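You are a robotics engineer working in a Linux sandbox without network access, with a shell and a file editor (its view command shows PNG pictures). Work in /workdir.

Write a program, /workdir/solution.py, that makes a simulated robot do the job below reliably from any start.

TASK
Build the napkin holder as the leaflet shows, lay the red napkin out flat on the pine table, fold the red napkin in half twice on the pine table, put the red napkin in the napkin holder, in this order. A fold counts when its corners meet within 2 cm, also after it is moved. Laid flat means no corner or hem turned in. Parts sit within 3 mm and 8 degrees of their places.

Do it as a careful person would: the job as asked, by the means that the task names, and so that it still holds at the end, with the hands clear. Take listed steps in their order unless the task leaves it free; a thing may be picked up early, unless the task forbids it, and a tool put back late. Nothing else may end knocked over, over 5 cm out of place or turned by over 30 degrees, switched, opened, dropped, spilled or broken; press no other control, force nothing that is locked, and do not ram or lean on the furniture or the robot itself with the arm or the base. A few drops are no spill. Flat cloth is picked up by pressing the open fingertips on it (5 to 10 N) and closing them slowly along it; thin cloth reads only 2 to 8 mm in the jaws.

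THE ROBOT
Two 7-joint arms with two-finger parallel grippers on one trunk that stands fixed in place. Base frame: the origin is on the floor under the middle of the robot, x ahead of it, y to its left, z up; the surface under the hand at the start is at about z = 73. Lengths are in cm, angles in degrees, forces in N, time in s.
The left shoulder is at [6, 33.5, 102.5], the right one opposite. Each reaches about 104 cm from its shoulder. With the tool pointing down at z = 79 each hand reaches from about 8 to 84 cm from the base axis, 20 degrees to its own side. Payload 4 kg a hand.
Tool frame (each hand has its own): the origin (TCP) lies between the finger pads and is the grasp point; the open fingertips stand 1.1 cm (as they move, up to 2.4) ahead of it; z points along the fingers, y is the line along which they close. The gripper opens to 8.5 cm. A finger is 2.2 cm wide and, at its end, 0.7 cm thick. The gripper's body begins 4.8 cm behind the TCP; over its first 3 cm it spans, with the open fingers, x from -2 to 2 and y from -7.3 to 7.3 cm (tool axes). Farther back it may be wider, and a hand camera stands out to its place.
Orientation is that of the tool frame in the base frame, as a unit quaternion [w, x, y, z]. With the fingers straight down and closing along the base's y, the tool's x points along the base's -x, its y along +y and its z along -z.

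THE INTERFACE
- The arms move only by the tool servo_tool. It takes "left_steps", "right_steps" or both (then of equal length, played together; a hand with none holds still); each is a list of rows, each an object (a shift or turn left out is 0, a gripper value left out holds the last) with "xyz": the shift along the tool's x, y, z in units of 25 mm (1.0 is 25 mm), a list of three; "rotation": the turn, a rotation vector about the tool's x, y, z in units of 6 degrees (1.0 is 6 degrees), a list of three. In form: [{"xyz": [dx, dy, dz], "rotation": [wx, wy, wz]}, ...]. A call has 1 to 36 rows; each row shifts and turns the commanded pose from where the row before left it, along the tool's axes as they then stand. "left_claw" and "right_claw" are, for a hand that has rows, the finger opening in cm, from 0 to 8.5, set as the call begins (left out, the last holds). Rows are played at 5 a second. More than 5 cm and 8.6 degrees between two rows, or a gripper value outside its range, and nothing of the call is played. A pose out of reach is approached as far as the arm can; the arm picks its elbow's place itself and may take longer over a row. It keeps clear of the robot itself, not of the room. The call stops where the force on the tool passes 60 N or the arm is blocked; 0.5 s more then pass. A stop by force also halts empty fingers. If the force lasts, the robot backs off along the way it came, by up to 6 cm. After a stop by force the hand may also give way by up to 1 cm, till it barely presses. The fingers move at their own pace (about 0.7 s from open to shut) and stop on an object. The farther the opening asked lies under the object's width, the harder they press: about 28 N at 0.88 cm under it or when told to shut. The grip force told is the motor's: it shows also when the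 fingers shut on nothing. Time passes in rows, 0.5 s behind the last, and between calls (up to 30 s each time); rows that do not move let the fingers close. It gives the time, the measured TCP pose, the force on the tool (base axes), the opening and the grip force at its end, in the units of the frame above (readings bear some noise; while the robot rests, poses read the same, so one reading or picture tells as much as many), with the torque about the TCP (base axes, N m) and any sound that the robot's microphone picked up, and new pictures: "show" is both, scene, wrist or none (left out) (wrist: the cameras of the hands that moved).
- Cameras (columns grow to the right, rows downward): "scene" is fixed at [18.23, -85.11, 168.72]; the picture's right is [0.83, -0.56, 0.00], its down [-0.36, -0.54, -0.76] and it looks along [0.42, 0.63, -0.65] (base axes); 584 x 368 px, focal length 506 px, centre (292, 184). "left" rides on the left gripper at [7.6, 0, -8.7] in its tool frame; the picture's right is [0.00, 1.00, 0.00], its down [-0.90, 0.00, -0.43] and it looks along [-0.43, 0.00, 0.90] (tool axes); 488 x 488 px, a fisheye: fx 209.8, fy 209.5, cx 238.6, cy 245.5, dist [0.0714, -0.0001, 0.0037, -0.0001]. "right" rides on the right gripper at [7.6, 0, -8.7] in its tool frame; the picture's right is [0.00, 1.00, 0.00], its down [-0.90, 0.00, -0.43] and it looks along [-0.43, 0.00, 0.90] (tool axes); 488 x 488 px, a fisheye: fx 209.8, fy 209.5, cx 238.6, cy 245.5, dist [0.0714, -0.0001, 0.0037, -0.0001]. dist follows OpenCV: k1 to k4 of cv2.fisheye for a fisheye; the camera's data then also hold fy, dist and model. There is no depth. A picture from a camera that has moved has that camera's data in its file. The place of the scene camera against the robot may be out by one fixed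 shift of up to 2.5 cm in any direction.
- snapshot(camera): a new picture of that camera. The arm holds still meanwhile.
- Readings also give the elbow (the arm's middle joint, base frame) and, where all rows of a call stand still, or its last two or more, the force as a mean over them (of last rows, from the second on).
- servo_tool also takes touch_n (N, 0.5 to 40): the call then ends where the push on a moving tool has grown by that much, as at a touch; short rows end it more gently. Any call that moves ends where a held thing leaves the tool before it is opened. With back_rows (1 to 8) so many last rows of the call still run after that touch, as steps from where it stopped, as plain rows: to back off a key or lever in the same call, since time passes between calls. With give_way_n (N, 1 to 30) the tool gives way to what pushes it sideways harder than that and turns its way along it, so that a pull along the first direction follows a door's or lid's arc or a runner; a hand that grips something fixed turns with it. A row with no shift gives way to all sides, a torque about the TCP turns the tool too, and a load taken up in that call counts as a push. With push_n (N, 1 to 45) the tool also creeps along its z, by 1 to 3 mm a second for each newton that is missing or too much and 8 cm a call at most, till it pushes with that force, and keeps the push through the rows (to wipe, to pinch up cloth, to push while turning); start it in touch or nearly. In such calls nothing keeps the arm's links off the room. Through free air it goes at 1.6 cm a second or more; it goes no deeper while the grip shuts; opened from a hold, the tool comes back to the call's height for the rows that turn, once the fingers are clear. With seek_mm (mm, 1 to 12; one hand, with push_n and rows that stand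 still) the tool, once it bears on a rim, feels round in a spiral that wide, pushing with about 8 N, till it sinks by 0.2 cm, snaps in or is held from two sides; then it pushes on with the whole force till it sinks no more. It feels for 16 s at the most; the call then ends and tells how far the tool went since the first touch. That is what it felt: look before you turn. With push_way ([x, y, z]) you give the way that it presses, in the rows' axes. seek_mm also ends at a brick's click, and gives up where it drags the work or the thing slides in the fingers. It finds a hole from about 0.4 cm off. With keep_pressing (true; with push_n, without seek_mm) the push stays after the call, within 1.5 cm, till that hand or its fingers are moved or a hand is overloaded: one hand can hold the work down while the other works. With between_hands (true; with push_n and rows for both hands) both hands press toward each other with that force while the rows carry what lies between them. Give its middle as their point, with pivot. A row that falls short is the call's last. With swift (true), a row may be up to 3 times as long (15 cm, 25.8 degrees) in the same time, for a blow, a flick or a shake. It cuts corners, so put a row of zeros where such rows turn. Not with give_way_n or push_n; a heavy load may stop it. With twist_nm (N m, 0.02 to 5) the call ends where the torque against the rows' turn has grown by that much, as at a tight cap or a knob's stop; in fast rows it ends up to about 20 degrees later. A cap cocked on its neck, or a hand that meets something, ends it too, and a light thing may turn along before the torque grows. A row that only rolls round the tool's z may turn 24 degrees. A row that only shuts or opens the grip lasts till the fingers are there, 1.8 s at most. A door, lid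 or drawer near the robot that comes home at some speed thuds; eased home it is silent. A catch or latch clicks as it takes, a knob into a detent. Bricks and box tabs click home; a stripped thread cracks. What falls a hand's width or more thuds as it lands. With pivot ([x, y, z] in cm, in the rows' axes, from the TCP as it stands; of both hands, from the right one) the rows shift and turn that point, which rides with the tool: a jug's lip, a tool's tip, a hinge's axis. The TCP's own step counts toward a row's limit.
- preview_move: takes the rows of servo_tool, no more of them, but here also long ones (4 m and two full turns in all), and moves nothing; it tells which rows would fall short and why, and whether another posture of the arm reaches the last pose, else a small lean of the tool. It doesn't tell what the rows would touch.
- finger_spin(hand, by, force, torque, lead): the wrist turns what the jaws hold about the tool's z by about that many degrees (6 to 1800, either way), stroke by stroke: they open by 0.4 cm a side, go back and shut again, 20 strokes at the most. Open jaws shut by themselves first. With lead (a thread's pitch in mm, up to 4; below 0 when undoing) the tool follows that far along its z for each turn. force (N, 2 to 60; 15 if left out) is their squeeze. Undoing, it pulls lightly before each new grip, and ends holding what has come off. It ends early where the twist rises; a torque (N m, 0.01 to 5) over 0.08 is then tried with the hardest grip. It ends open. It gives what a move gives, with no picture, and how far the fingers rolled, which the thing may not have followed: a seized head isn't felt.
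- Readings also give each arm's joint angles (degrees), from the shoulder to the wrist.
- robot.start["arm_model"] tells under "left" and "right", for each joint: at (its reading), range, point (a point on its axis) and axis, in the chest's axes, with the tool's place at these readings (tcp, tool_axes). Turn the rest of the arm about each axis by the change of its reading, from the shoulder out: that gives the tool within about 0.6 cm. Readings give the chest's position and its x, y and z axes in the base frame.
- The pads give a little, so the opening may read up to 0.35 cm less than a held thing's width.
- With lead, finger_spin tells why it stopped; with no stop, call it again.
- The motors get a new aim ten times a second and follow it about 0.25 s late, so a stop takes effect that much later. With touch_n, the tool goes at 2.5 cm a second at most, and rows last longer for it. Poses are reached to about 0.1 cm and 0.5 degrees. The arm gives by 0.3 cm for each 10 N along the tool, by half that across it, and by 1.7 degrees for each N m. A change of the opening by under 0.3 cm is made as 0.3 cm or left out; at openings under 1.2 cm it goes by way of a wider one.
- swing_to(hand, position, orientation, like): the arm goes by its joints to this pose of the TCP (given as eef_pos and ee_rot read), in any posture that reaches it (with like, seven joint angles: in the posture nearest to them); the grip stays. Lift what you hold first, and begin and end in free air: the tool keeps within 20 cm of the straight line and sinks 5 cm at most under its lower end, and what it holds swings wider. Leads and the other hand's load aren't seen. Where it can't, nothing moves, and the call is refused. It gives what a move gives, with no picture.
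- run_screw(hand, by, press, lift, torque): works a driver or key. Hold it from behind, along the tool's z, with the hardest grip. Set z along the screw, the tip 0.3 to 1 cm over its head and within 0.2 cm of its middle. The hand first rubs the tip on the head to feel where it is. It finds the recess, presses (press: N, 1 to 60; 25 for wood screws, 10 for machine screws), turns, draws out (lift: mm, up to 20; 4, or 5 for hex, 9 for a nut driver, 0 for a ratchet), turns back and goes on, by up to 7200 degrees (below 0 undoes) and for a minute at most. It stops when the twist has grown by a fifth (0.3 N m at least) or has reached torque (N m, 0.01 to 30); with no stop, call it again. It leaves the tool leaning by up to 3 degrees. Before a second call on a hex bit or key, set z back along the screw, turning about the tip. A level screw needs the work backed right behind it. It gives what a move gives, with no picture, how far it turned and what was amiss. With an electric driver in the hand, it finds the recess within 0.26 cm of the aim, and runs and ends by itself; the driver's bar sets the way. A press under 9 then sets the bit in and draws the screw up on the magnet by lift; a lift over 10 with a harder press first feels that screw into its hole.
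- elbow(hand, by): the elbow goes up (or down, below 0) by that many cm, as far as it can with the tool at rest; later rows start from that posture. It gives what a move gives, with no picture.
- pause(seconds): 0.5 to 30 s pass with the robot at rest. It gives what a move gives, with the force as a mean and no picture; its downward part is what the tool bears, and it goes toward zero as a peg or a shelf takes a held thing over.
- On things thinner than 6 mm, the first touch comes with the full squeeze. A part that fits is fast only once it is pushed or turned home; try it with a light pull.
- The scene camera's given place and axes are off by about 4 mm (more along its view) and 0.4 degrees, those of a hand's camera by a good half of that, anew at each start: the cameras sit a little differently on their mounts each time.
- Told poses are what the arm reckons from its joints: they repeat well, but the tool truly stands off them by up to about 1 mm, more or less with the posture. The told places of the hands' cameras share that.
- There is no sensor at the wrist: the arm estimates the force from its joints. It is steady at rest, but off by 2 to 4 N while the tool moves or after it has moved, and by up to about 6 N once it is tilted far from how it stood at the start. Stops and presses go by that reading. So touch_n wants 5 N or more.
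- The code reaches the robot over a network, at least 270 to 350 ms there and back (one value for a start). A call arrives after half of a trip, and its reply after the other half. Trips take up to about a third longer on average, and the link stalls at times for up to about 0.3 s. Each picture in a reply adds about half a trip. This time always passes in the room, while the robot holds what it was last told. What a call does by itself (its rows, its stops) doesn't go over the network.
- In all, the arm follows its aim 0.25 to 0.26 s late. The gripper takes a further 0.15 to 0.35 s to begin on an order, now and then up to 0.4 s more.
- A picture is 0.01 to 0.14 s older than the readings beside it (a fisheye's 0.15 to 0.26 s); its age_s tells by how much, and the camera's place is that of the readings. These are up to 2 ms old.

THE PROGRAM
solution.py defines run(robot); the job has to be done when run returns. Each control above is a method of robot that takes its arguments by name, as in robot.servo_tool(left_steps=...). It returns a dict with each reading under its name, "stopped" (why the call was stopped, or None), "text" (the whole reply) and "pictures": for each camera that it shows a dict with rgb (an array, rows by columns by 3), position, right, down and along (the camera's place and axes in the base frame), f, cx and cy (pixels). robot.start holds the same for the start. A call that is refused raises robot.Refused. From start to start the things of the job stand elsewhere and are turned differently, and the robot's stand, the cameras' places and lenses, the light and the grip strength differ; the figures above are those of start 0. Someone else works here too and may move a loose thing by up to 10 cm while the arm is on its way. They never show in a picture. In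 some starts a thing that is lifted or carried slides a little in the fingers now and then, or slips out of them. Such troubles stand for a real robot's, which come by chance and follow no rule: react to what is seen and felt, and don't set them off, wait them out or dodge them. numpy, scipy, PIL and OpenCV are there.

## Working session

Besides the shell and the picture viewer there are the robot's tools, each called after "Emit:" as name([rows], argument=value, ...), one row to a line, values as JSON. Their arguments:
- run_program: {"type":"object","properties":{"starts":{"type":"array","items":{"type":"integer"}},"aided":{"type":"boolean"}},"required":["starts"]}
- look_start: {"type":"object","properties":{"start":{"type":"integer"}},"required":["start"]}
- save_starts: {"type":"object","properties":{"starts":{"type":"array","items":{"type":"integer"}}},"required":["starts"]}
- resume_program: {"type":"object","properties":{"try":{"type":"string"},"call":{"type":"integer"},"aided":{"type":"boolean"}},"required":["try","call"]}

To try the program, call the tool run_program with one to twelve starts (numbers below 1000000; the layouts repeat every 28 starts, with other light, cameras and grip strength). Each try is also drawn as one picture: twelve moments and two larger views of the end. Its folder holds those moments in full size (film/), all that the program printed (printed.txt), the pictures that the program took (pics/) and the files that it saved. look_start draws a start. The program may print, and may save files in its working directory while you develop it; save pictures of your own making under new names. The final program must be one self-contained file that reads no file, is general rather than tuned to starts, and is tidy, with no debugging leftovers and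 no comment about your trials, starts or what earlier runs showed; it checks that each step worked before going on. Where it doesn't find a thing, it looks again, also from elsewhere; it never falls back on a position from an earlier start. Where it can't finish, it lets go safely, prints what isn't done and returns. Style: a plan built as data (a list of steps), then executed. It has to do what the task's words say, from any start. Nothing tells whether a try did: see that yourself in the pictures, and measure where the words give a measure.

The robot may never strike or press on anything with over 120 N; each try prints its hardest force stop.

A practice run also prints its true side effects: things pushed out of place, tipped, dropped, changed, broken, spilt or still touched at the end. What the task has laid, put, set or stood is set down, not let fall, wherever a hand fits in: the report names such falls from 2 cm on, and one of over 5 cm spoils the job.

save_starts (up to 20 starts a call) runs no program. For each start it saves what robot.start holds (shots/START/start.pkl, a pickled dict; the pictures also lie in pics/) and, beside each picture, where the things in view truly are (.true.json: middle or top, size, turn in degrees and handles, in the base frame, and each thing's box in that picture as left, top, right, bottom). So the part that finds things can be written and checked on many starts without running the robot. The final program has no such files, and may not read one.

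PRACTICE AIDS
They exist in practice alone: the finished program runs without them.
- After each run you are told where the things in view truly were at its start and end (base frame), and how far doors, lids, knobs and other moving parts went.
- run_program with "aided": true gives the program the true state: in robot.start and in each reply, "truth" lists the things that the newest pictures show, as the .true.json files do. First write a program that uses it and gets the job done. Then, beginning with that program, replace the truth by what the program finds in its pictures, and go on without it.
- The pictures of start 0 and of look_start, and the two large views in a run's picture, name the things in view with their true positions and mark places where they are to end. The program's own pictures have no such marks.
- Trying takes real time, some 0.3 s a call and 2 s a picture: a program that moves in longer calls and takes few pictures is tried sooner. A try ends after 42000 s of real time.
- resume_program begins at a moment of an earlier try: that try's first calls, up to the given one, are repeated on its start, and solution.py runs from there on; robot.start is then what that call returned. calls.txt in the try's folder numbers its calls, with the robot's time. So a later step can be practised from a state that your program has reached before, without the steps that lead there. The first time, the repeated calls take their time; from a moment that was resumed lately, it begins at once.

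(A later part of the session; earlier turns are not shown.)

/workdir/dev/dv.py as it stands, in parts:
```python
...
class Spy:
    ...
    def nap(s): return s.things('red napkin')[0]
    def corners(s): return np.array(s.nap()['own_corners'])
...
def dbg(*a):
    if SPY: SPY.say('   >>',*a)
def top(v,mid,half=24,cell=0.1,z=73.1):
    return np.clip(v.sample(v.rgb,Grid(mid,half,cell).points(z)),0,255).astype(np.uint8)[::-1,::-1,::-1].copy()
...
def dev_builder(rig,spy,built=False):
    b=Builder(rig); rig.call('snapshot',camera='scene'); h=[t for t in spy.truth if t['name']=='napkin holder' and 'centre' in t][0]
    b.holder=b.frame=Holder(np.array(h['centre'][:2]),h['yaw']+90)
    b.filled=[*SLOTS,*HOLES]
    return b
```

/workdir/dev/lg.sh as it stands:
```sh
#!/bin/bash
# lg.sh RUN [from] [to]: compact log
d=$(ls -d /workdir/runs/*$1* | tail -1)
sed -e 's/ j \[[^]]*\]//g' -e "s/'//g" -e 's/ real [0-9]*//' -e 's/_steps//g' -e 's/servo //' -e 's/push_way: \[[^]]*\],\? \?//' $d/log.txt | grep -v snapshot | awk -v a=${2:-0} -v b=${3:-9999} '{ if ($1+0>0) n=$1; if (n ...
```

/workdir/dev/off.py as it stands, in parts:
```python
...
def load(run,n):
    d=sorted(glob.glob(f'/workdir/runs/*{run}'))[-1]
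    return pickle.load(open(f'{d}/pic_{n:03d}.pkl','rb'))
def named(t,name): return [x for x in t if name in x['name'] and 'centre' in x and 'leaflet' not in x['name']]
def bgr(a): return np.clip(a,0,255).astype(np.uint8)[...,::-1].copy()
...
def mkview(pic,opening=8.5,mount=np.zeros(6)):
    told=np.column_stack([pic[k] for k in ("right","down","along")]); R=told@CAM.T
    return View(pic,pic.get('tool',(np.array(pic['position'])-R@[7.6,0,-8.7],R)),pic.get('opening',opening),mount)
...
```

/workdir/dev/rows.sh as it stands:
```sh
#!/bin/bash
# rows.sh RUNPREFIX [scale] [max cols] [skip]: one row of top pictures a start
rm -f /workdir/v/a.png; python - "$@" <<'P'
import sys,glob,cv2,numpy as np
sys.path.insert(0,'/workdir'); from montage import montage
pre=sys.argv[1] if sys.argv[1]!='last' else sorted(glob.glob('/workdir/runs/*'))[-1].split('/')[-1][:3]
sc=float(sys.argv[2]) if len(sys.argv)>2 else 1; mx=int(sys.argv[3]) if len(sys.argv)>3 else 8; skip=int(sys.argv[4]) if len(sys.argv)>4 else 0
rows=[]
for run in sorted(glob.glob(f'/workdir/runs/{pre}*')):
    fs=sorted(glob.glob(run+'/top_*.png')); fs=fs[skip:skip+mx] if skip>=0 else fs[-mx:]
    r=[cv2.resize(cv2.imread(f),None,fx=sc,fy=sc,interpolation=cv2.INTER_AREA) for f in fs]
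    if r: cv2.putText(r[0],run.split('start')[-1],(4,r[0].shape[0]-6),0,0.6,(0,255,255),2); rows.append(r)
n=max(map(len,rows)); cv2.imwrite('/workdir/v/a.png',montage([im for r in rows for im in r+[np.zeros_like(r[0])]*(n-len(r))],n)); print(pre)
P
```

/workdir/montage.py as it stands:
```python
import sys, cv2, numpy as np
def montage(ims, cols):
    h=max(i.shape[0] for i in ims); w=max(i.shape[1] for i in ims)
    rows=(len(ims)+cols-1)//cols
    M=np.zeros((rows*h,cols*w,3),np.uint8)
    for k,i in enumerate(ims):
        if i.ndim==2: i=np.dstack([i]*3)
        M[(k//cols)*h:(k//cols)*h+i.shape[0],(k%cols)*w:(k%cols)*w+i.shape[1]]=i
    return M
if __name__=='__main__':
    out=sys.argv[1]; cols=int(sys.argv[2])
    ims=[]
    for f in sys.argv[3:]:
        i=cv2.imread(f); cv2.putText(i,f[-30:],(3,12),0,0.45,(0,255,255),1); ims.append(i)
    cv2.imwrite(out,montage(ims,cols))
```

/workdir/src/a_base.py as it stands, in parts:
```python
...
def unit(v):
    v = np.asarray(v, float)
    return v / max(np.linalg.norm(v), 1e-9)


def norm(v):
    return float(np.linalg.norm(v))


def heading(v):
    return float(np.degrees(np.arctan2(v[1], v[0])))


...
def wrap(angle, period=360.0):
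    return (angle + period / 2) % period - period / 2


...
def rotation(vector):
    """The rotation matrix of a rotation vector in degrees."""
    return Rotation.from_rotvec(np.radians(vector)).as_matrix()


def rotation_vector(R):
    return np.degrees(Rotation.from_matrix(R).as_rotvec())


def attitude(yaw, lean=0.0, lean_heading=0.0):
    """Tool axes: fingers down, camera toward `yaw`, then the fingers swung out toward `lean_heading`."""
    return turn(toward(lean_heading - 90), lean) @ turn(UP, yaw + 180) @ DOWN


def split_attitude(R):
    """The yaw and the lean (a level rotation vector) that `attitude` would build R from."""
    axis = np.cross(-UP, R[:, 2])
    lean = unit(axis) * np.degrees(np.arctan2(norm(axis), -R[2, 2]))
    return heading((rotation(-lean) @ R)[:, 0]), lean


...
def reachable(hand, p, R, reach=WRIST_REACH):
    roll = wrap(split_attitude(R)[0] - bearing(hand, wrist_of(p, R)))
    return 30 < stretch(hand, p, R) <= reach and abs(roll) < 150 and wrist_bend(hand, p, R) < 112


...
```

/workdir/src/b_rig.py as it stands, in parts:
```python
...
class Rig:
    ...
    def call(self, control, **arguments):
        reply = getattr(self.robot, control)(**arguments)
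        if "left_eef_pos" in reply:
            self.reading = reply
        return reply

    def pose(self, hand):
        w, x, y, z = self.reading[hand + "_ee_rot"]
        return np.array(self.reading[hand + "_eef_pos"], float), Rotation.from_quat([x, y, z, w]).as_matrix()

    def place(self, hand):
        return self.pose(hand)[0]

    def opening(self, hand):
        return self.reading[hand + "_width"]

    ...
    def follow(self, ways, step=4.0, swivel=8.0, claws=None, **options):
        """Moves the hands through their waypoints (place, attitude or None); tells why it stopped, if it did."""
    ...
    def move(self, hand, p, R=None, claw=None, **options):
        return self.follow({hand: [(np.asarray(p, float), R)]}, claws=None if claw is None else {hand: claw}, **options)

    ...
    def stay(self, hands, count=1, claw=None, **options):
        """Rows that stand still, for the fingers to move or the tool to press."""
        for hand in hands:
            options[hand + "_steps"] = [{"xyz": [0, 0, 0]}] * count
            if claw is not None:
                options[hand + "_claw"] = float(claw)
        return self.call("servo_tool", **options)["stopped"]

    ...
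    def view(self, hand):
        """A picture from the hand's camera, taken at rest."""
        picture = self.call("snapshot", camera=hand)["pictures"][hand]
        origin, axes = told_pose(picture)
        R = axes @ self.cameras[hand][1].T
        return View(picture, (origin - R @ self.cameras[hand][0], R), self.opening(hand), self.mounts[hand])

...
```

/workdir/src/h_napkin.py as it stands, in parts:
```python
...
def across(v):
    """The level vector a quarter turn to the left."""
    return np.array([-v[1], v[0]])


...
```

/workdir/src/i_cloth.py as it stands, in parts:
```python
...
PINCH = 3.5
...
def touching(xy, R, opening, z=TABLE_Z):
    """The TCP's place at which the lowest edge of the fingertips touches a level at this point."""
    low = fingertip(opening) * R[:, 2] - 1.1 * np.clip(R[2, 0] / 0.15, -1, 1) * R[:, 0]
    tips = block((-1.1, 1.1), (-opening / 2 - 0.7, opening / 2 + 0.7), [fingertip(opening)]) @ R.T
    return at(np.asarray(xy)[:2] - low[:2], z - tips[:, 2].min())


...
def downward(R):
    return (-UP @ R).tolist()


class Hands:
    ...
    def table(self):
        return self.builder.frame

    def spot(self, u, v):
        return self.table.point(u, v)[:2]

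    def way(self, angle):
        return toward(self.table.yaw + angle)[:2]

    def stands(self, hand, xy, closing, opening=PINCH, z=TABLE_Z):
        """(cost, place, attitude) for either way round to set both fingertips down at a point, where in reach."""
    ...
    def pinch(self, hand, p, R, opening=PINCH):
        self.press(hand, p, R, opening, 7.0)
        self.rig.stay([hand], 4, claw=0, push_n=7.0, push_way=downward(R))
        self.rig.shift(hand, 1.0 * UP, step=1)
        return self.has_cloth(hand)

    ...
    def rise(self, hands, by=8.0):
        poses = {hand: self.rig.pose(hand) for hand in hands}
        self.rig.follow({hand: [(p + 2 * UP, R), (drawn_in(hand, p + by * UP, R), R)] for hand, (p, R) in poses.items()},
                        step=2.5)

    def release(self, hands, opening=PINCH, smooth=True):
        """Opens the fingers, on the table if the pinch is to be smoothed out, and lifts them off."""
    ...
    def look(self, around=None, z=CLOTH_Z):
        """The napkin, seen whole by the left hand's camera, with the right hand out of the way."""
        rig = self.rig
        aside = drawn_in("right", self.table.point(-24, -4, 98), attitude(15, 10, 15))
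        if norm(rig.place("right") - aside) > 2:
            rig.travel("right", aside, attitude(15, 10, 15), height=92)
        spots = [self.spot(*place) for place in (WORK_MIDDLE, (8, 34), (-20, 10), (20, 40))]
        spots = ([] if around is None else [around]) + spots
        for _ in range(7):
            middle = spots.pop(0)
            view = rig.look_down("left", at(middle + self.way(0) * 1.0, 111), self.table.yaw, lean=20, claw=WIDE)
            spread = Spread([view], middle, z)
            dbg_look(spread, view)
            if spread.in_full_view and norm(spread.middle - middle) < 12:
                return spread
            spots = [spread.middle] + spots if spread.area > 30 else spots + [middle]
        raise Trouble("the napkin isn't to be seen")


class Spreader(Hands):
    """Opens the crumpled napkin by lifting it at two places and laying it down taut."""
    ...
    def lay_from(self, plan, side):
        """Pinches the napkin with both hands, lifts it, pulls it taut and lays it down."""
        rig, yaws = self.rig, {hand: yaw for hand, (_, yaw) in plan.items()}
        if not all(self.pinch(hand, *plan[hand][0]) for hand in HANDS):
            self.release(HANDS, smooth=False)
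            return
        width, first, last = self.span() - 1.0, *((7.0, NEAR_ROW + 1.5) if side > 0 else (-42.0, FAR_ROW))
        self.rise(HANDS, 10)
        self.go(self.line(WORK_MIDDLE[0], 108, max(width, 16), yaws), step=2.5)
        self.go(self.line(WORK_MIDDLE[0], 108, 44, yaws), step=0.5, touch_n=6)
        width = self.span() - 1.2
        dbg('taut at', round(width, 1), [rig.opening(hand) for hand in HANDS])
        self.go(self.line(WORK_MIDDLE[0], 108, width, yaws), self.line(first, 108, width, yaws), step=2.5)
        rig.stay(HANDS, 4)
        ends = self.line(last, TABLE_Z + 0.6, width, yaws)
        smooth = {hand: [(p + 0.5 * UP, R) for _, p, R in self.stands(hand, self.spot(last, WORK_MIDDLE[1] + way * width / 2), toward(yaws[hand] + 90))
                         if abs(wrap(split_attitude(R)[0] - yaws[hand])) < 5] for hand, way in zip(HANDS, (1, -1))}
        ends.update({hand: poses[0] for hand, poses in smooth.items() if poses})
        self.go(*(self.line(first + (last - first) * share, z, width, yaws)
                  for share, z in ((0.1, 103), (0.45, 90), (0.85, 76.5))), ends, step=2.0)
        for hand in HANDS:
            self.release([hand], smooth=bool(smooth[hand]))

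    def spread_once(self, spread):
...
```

View /workdir/v/a.png

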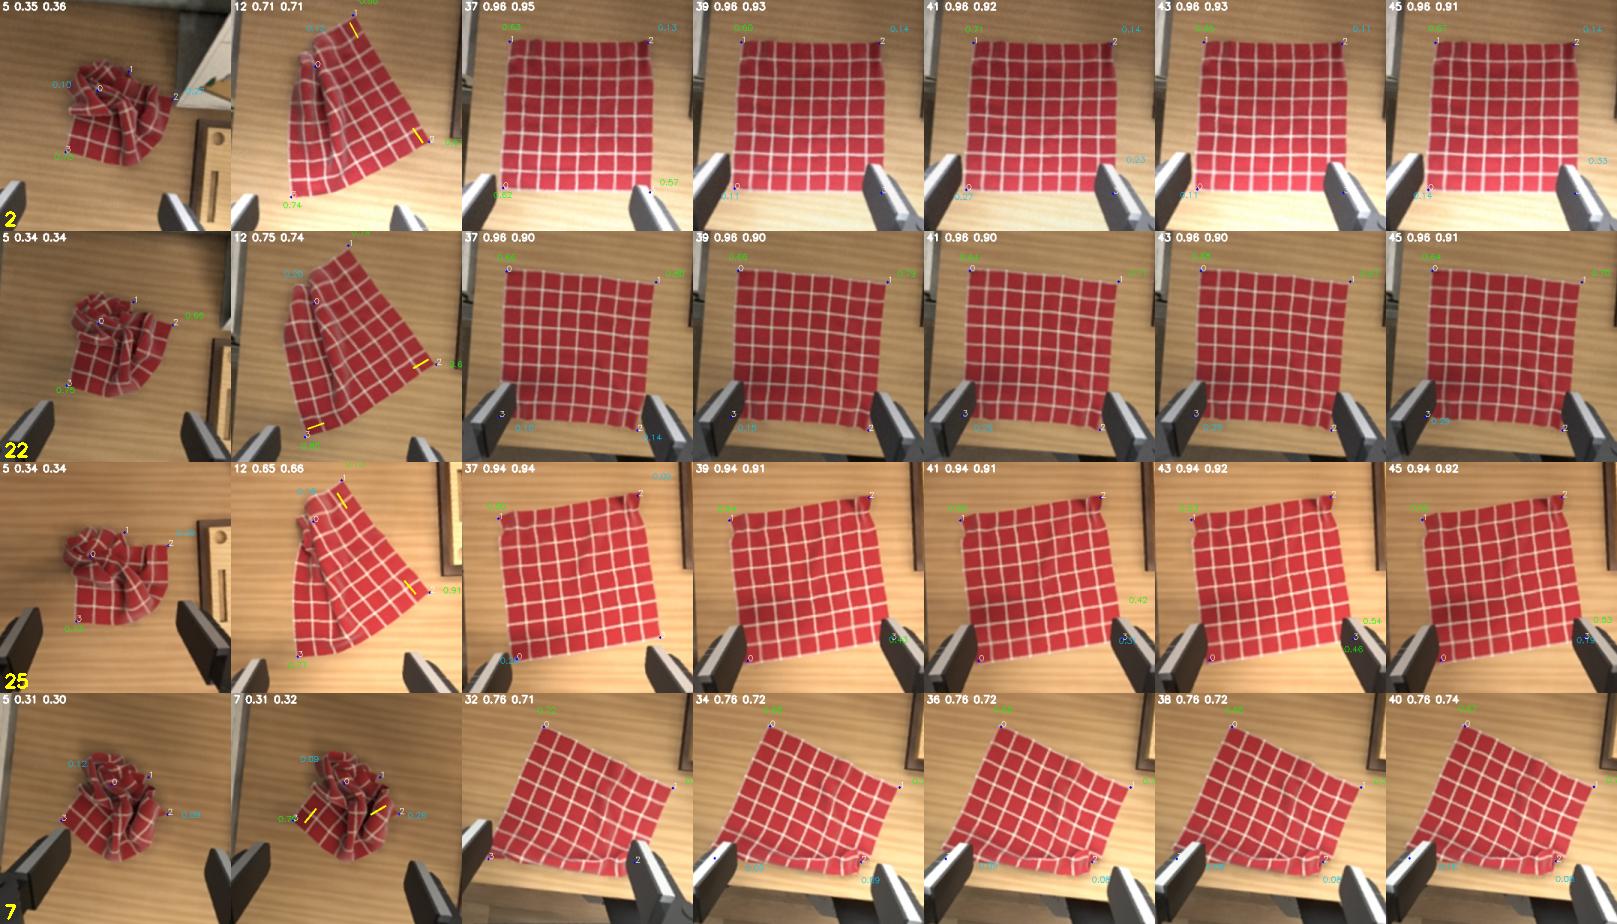

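```bash
cd /workdir; python - <<'P'
import re
s=open('src/i_cloth.py').read()
s=s.replace('at(middle + self.way(0) * 1.0, 111), self.table.yaw, lean=20, claw=WIDE)','at(middle - 2 * self.way(0), 109), self.table.yaw, lean=3, claw=WIDE)')
s=s.replace('''        for hand in HANDS:
            self.release([hand], smooth=bool(smooth[hand]))
''','''        self.smooth_out() if all(smooth.values()) else self.release(HANDS, smooth=False)

    def smooth_out(self):
        """Opens one pinch after the other on the table, drawing the cloth between the hands straight."""
        rig = self.rig
        for hand in HANDS:
            other = OTHER[hand]
            rig.stay([other], 3, push_n=9.0, push_way=downward(rig.pose(other)[1]), keep_pressing=True)
            rig.stay([hand], 3, push_n=4.0, push_way=downward(rig.pose(hand)[1]))
            p, R = rig.pose(hand)
            rig.move(hand, p + 2.4 * at(unit((p - rig.place(other))[:2]), 0), step=0.35, claw=PINCH + 0.3, push_n=4.0,
                     push_way=downward(R))
        self.rise(HANDS)
''')
open('src/i_cloth.py','w').write(s)
P
cat > solution.py <<'P'
exec(open('/workdir/dev/off.py').read())
import os
V=int(os.getcwd().split('start')[-1])//28
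def run(robot):
    global SPY
    SPY=spy=Spy(robot); rig=Rig(spy); b=dev_builder(rig,spy)
    rig.follow({'left':[PARK['left']],'right':[([50,-15,99],attitude(15,15,15))]})
    s=Spreader(rig,b)
    sp=s.look(s.spot(8,34))
    for k in range(4):
        s.spread_once(sp); sp=s.look()
        if sp.area>0.92*SIDE**2: break
    c=spy.corners()[:,:2]; m=c.mean(0)
    far=sorted(c,key=lambda q:-(q-m)@s.way(0))
    F=dict(zip(HANDS,sorted(far[:2],key=lambda q:-q[1]))); N=dict(zip(HANDS,sorted(far[2:],key=lambda q:-q[1])))
    A,B=(N,F) if V==1 else (F,N)
    d=unit(sum(B.values())-sum(A.values())); 
    perp,inh,ins={0:(1,2.1,1.3),1:(1,2.1,1.3),2:(0,1.1,2.3),3:(1,1.2,1.3)}[V]
    st={};en={}
    for h in HANDS:
        w=across(d)*np.sign(across(d)@(A[OTHER[h]]-A[h]))
        o=s.stands(h,A[h]+inh*d+ins*w,d if perp else w)
        _,p,R=o[0]; yaw,lean=split_attitude(R)
        e=s.stands(h,B[h]-(0 if perp else inh)*d+ins*w,d if perp else w)
        e=[x for x in e if abs(wrap(split_attitude(x[2])[0]-yaw))<5][0]
        R1=e[2]; xy=B[h]-(0.3 if perp else inh)*d+ins*w
        if V==2:
            for l in range(50,0,-5):
                R1=attitude(yaw,l,heading(-d))
                if reachable(h,touching(xy,R1,0.2),R1): break
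        st[h]=(p,R); en[h]=(touching(xy,R1,0.2,73.6),R1); dbg(h,'yaw',round(yaw),np.round(lean),np.round(split_attitude(R1)[1]))
    for h in HANDS: dbg('pinch',s.pinch(h,*st[h]),rig.opening(h))
    ways={}
    for h in HANDS:
        p0,R0=rig.pose(h); p1,R1=en[h]; L=norm((p1-p0)[:2]); ways[h]=[]
        for t,z in ((0.08,0.15),(0.3,0.35),(0.5,0.42),(0.7,0.35),(0.93,0.12),(1,0)):
            R=rotation(t*rotation_vector(R1@R0.T))@R0
            ways[h].append((p0+(p1-p0)*t+z*L*UP,R))
    dbg(rig.follow(ways,step=1.2))
    rig.call('snapshot',camera='scene'); dbg('held',spy.corners().tolist())
    for h in HANDS: rig.view(h)
    rig.stay(HANDS,5,claw=3.0)
    s.rise(HANDS)
    for h in HANDS: rig.view(h)
    sp=s.look()
P
```

```text
(no output)
```

Emit:
run_program(starts=[22,50,78,106], aided=true)

```text
start 22: the program ran to its end; ended at 139 s after 62 calls; force stops 0; side effects: none; picture: runs/025_start22/film.png
truly, at the start (base frame, cm): napkin holder middle [72.1, -11.5, 75.0], turned -94.0 degrees; long picket fence middle [66.9, -38.8, 76.3], turned 118.0 degrees; long picket fence middle [78.9, -30.6, 76.3], turned -1.0 degrees; long picket fence middle [76.9, -46.9, 73.6], turned 162.0 degrees; turned green tree middle [73.8, -35.1, 77.4], turned -111.0 degrees; turned green tree middle [66.1, -46.8, 76.2], turned 56.0 degrees; turned green tree middle [54.0, -23.2, 76.2], turned 72.0 degrees; turned green tree middle [50.8, -31.0, 76.2], turned -42.0 degrees; red napkin middle [88.5, 22.4, 74.4], its own corners [[91.2, 25.4, 73.0], [95.7, 18.2, 73.4], [91.0, 9.9, 73.3], [78.3, 32.1, 73.2]], 34% lying open; pine table top [67.3, -32.5, 73.0], turned -94.0 degrees; napkin holder top [72.1, -11.5, 75.8], turned -94.0 degrees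; brown project board middle [71.4, -19.8, 73.6], turned -94.0 degrees
truly, at the end (base frame, cm): napkin holder middle [72.1, -11.5, 75.0], turned -94.0 degrees; long picket fence middle [66.9, -38.8, 76.3], turned 118.0 degrees; long picket fence middle [78.9, -30.6, 76.3], turned -1.0 degrees; long picket fence middle [76.9, -46.9, 73.6], turned 162.0 degrees; turned green tree middle [73.8, -35.1, 77.4], turned -111.0 degrees; turned green tree middle [66.1, -46.8, 76.2], turned 56.0 degrees; turned green tree middle [54.0, -23.2, 76.2], turned 72.0 degrees; turned green tree middle [50.8, -31.0, 76.2], turned -42.0 degrees; red napkin middle [48.1, 25.9, 73.3], its own corners [[43.2, 41.6, 73.2], [43.5, 39.6, 73.9], [44.3, 10.3, 75.1], [43.3, 10.8, 73.1]], 48% lying open; pine table top [67.3, -32.5, 73.0], turned -94.0 degrees; napkin holder top [72.1, -11.5, 75.8], turned -94.0 degrees; brown project board middle [71.4, -19.8, 73.6], turned -94.0 degrees

start 50: the program crashed; ended at 91 s after 40 calls; force stops 0; side effects: none; picture: runs/025_start50/film.png
truly, at the start (base frame, cm): napkin holder middle [72.1, -11.5, 75.0], turned -94.0 degrees; long picket fence middle [66.9, -38.8, 76.3], turned 118.0 degrees; long picket fence middle [78.9, -30.6, 76.3], turned -1.0 degrees; long picket fence middle [76.9, -46.9, 73.6], turned 162.0 degrees; turned green tree middle [73.8, -35.1, 77.4], turned -111.0 degrees; turned green tree middle [66.1, -46.8, 76.2], turned 56.0 degrees; turned green tree middle [54.0, -23.2, 76.2], turned 72.0 degrees; turned green tree middle [50.8, -31.0, 76.2], turned -42.0 degrees; red napkin middle [88.5, 22.4, 74.4], its own corners [[91.2, 25.4, 73.0], [95.7, 18.2, 73.4], [91.0, 9.9, 73.3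], [78.3, 32.1, 73.2]], 34% lying open; pine table top [67.3, -32.5, 73.0], turned -94.0 degrees; napkin holder top [72.1, -11.5, 75.8], turned -94.0 degrees
truly, at the end (base frame, cm): napkin holder middle [72.1, -11.5, 75.0], turned -94.0 degrees; long picket fence middle [66.9, -38.8, 76.3], turned 118.0 degrees; long picket fence middle [78.9, -30.6, 76.3], turned -1.0 degrees; long picket fence middle [76.9, -46.9, 73.6], turned 162.0 degrees; turned green tree middle [73.8, -35.1, 77.4], turned -111.0 degrees; turned green tree middle [66.1, -46.8, 76.2], turned 56.0 degrees; turned green tree middle [54.0, -23.2, 76.2], turned 72.0 degrees; turned green tree middle [50.8, -31.0, 76.2], turned -42.0 degrees; red napkin middle [57.8, 26.8, 73.1], its own corners [[41.9, 41.9, 73.3], [72.8, 40.1, 73.1], [73.9, 12.6, 73.1], [43.0, 10.9, 73.1]], 96% lying open; pine table top [67.3, -32.5, 73.0], turned -94.0 degrees; napkin holder top [72.1, -11.5, 75.8], turned -94.0 degrees; brown project board middle [71.4, -19.7, 73.6], turned -94.0 degrees
Traceback (most recent call last):
  File "solution.py", line 25, in run
    e=[x for x in e if abs(wrap(split_attitude(x[2])[0]-yaw))<5][0]
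      ~~~~~~~~~~~~~~~~~~~~~~~~~~~~~~~~~~~~~~~~~~~~~~~~~~~~~~~~~~^^^
IndexError: list index out of range

start 78: the program ran to its end; ended at 136 s after 62 calls; force stops 0; side effects: none; picture: runs/025_start78/film.png
truly, at the start (base frame, cm): napkin holder middle [72.1, -11.5, 75.0], turned -94.0 degrees; long picket fence middle [66.9, -38.8, 76.3], turned 118.0 degrees; long picket fence middle [78.9, -30.6, 76.3], turned -1.0 degrees; long picket fence middle [76.9, -46.9, 73.6], turned 162.0 degrees; turned green tree middle [73.8, -35.1, 77.4], turned -111.0 degrees; turned green tree middle [66.1, -46.8, 76.2], turned 56.0 degrees; turned green tree middle [54.0, -23.2, 76.2], turned 72.0 degrees; turned green tree middle [50.8, -31.0, 76.2], turned -42.0 degrees; red napkin middle [88.5, 22.4, 74.4], its own corners [[91.2, 25.4, 73.0], [95.7, 18.2, 73.4], [91.0, 9.9, 73.3], [78.3, 32.1, 73.2]], 34% lying open; pine table top [67.3, -32.5, 73.0], turned -94.0 degrees; napkin holder top [72.1, -11.5, 75.8], turned -94.0 degrees
truly, at the end (base frame, cm): napkin holder middle [72.1, -11.5, 75.0], turned -94.0 degrees; long picket fence middle [66.9, -38.8, 76.3], turned 118.0 degrees; long picket fence middle [78.9, -30.6, 76.3], turned -1.0 degrees; long picket fence middle [76.9, -46.9, 73.6], turned 162.0 degrees; turned green tree middle [73.8, -35.1, 77.4], turned -111.0 degrees; turned green tree middle [66.1, -46.8, 76.2], turned 56.0 degrees; turned green tree middle [54.0, -23.2, 76.2], turned 72.0 degrees; turned green tree middle [50.8, -31.0, 76.2], turned -42.0 degrees; red napkin middle [43.9, 28.8, 73.2], its own corners [[42.2, 44.2, 73.2], [39.9, 14.8, 73.8], [37.1, 13.9, 73.1], [39.4, 44.5, 73.2]], 44%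 lying open; pine table top [67.3, -32.5, 73.0], turned -94.0 degrees; napkin holder top [72.1, -11.5, 75.8], turned -94.0 degrees; brown project board middle [71.4, -19.8, 73.6], turned -94.0 degrees

start 106: the program ran to its end; ended at 270 s after 114 calls; force stops 0; side effects: none; picture: runs/025_start106/film.png
truly, at the start (base frame, cm): napkin holder middle [72.1, -11.5, 75.0], turned -94.0 degrees; long picket fence middle [66.9, -38.8, 76.3], turned 118.0 degrees; long picket fence middle [78.9, -30.6, 76.3], turned -1.0 degrees; long picket fence middle [76.9, -46.9, 73.6], turned 162.0 degrees; turned green tree middle [73.8, -35.1, 77.4], turned -111.0 degrees; turned green tree middle [66.1, -46.8, 76.2], turned 56.0 degrees; turned green tree middle [54.0, -23.2, 76.2], turned 72.0 degrees; turned green tree middle [50.8, -31.0, 76.2], turned -42.0 degrees; red napkin middle [88.5, 22.4, 74.4], its own corners [[91.2, 25.4, 73.0], [95.7, 18.2, 73.4], [91.0, 9.9, 73.3], [78.3, 32.1, 73.2]], 34% lying open; pine table top [67.3, -32.5, 73.0], turned -94.0 degrees; napkin holder top [72.1, -11.5, 75.8], turned -94.0 degrees
truly, at the end (base frame, cm): napkin holder middle [72.1, -11.5, 75.0], turned -94.0 degrees; long picket fence middle [66.9, -38.8, 76.3], turned 118.0 degrees; long picket fence middle [78.9, -30.6, 76.3], turned -1.0 degrees; long picket fence middle [76.9, -46.9, 73.6], turned 162.0 degrees; turned green tree middle [73.8, -35.1, 77.4], turned -111.0 degrees; turned green tree middle [66.1, -46.8, 76.2], turned 56.0 degrees; turned green tree middle [54.0, -23.2, 76.2], turned 72.0 degrees; turned green tree middle [50.8, -31.0, 76.2], turned -42.0 degrees; red napkin middle [44.6, 25.4, 73.4],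 its own corners [[36.7, 16.9, 73.1], [40.3, 41.6, 73.1], [39.7, 41.2, 74.4], [42.9, 11.9, 73.5]], 42% lying open; pine table top [67.3, -32.5, 73.0], turned -94.0 degrees; napkin holder top [72.1, -11.5, 75.8], turned -94.0 degrees; brown project board middle [71.4, -19.8, 73.6], turned -94.0 degrees
```

```bash
cd /workdir; dev/rows.sh last 0.75 6; for s in 22 50 78 106; do echo == $s; W=170 dev/lg.sh 025_start$s | grep '>>' | tail -n +2; done
```

```text
025
== 22
   >> look [[71.9, 33.6, 73.1], [83.9, 26.3, 73.1], [59.4, 7.7, 73.4], [43.9, 34.9, 73.2]] 0.76 top 76.2 sides 14.0 30.8 31.3 28.0 diag 28.8 40.9
   >> look [[71.9, 33.6, 73.1], [83.9, 26.3, 73.1], [59.4, 7.7, 73.4], [43.9, 34.9, 73.2]] 0.76 top 76.2 sides 14.0 30.8 31.3 28.0 diag 28.8 40.9
   >> pair 7.36 7.36 [([80.5, 26.0], 1.77), ([60.4, 10.8], 1.75)] -1.0 True
   >> taut at 24.5 [0.2, 0.2]
   >> look [[41.8, 41.8, 73.5], [72.5, 41.5, 73.1], [73.4, 11.6, 73.3], [42.2, 10.7, 73.2]] 0.97 top 74.2 sides 30.7 29.9 31.2 31.1 diag 43.7 43.2
   >> left yaw 91 [ 0. -0.  0.] [ 0. -0.  0.]
   >> right yaw 91 [35.  0. -0.] [ 0. -0.  0.]
   >> pinch True 0.2
   >> pinch True 0.17
   >> None
   >> held [[43.3, 41.7, 73.1], [43.7, 41.1, 73.5], [42.8, 9.8, 74.9], [43.3, 10.8, 73.1]]
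   >> look [[43.2, 41.6, 73.2], [43.5, 39.6, 73.9], [44.3, 10.3, 75.1], [43.3, 10.8, 73.1]] 0.48 top 75.4 sides 2.1 29.3 2.3 30.8 diag 31.4 28.8
== 50
   >> look [[72.1, 34.0, 73.1], [84.7, 26.2, 73.1], [60.1, 7.6, 73.4], [44.4, 34.8, 73.2]] 0.77 top 76.1 sides 14.8 30.8 31.4 27.7 diag 29.0 41.2
   >> look [[72.1, 34.0, 73.1], [84.7, 26.2, 73.1], [60.1, 7.6, 73.4], [44.4, 34.8, 73.2]] 0.77 top 76.1 sides 14.8 30.8 31.4 27.7 diag 29.0 41.2
   >> pair 7.47 7.47 [([80.9, 26.1], 1.8), ([60.8, 10.9], 1.82)] -1.0 True
   >> taut at 23.6 [0.21, 0.21]
   >> look [[41.9, 41.9, 73.3], [72.8, 40.1, 73.1], [73.9, 12.6, 73.1], [43.0, 10.9, 73.1]] 0.96 top 74.2 sides 31.0 27.5 30.9 31.0 diag 43.4 41.7
   >> left yaw 90 [ 0. -0.  0.] [ 0. -0.  0.]
== 78
   >> look [[69.7, 37.1, 73.1], [85.1, 24.5, 73.1], [59.9, 7.1, 73.4], [42.8, 33.4, 73.2]] 0.89 top 76.0 sides 19.9 30.6 31.4 27.2 diag 31.6 43.2
   >> look [[69.7, 37.1, 73.1], [85.1, 24.5, 73.1], [59.9, 7.1, 73.4], [42.8, 33.4, 73.2]] 0.89 top 76.0 sides 19.9 30.6 31.4 27.2 diag 31.6 43.2
   >> pair 7.52 7.52 [([46.1, 31.8], 1.94), ([60.6, 9.9], 1.73)] 1.0 True
   >> taut at 24.4 [0.2, 0.2]
   >> look [[70.3, 41.6, 73.1], [67.0, 10.8, 73.1], [36.6, 13.8, 73.4], [39.2, 44.6, 73.2]] 0.96 top 74.2 sides 31.0 30.5 30.9 31.2 diag 43.7 43.8
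   >> left yaw -6 [ 0. -0.  0.] [ -1. -10.   0.]
   >> right yaw -6 [ -1. -15.   0.] [ -5. -50.   0.]
   >> pinch True 0.2
   >> pinch True 0.2
   >> None
   >> held [[42.6, 42.5, 73.3], [39.7, 16.2, 75.0], [37.2, 14.0, 73.1], [39.4, 44.4, 73.2]]
   >> look [[42.2, 44.2, 73.2], [39.9, 14.8, 73.8], [37.1, 13.9, 73.1], [39.4, 44.5, 73.2]] 0.44 top 74.7 sides 29.5 3.0 30.7 2.8 diag 30.7 29.7
== 106
   >> look [[72.4, 31.8, 73.1], [82.8, 24.9, 73.1], [57.2, 7.5, 73.4], [43.9, 35.6, 73.2]] 0.71 top 77.6 sides 12.5 31.0 31.1 28.8 diag 28.7 40.3
   >> look [[72.4, 31.8, 73.1], [82.8, 24.9, 73.1], [57.2, 7.5, 73.4], [43.9, 35.6, 73.2]] 0.71 top 77.6 sides 12.5 31.0 31.1 28.8 diag 28.7 40.3
   >> pair 7.4 7.4 [([80.0, 24.6], 1.76), ([58.6, 10.1], 1.79)] -1.0 True
   >> taut at 24.7 [0.2, 0.2]
   >> look [[46.2, 41.5, 73.1], [71.8, 42.0, 73.1], [73.3, 11.7, 73.1], [47.6, 10.8, 73.1]] 0.89 top 73.9 sides 25.6 30.3 25.7 30.7 diag 40.3 39.5
   >> pair 5.08 5.08 [([71.1, 39.5], 0.79), ([71.7, 14.0], 0.49)] -1.0 True
   >> taut at 23.6 [0.2, 0.2]
   >> look [[46.5, 41.8, 73.1], [72.4, 41.5, 73.2], [72.7, 11.7, 73.4], [47.1, 10.9, 73.1]] 0.88 top 74.0 sides 25.9 29.8 25.6 30.9 diag 39.9 39.7
   >> pair 5.35 5.35 [([70.6, 39.8], 1.14), ([46.5, 39.9], 0.39)] 1.0 True
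   >> taut at 22.4 [0.2, 0.25]
   >> look [[39.7, 17.5, 73.1], [39.6, 41.1, 73.1], [70.2, 36.7, 73.1], [65.1, 10.8, 73.1]] 0.83 top 75.7 sides 23.6 30.9 26.4 26.3 diag 36.0 39.6
   >> left yaw 79 [ 0. -0.  0.] [ 0. -0.  0.]
   >> right yaw 79 [10. -2.  0.] [ 0. -0.  0.]
   >> pinch True 0.17
   >> pinch True 0.17
   >> None
   >> held [[36.7, 16.9, 73.1], [40.3, 41.6, 73.1], [39.9, 40.8, 73.9], [42.9, 12.4, 74.0]]
   >> look [[36.7, 16.9, 73.1], [40.3, 41.6, 73.1], [39.7, 41.2, 74.4], [42.9, 11.9, 73.5]] 0.42 top 75.6 sides 25.0 1.5 29.5 8.0 diag 24.5 29.8
```

View /workdir/v/a.png

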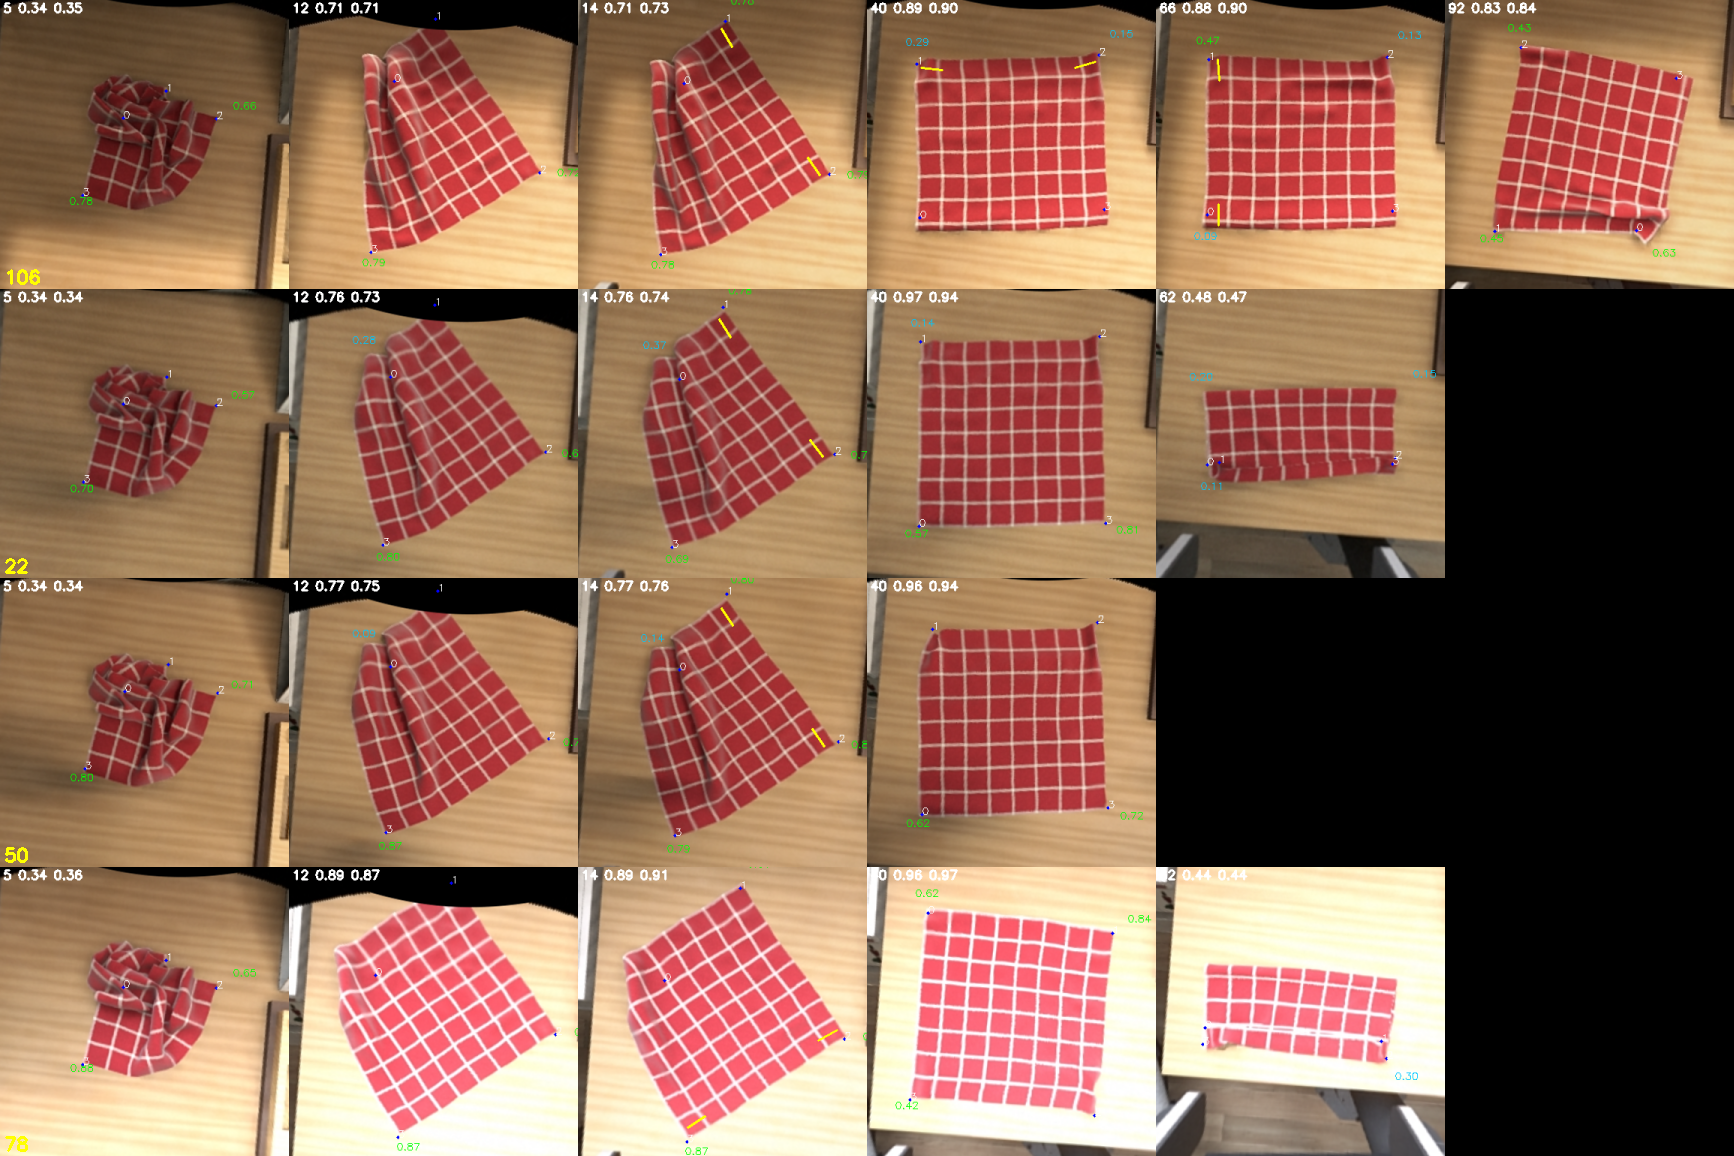

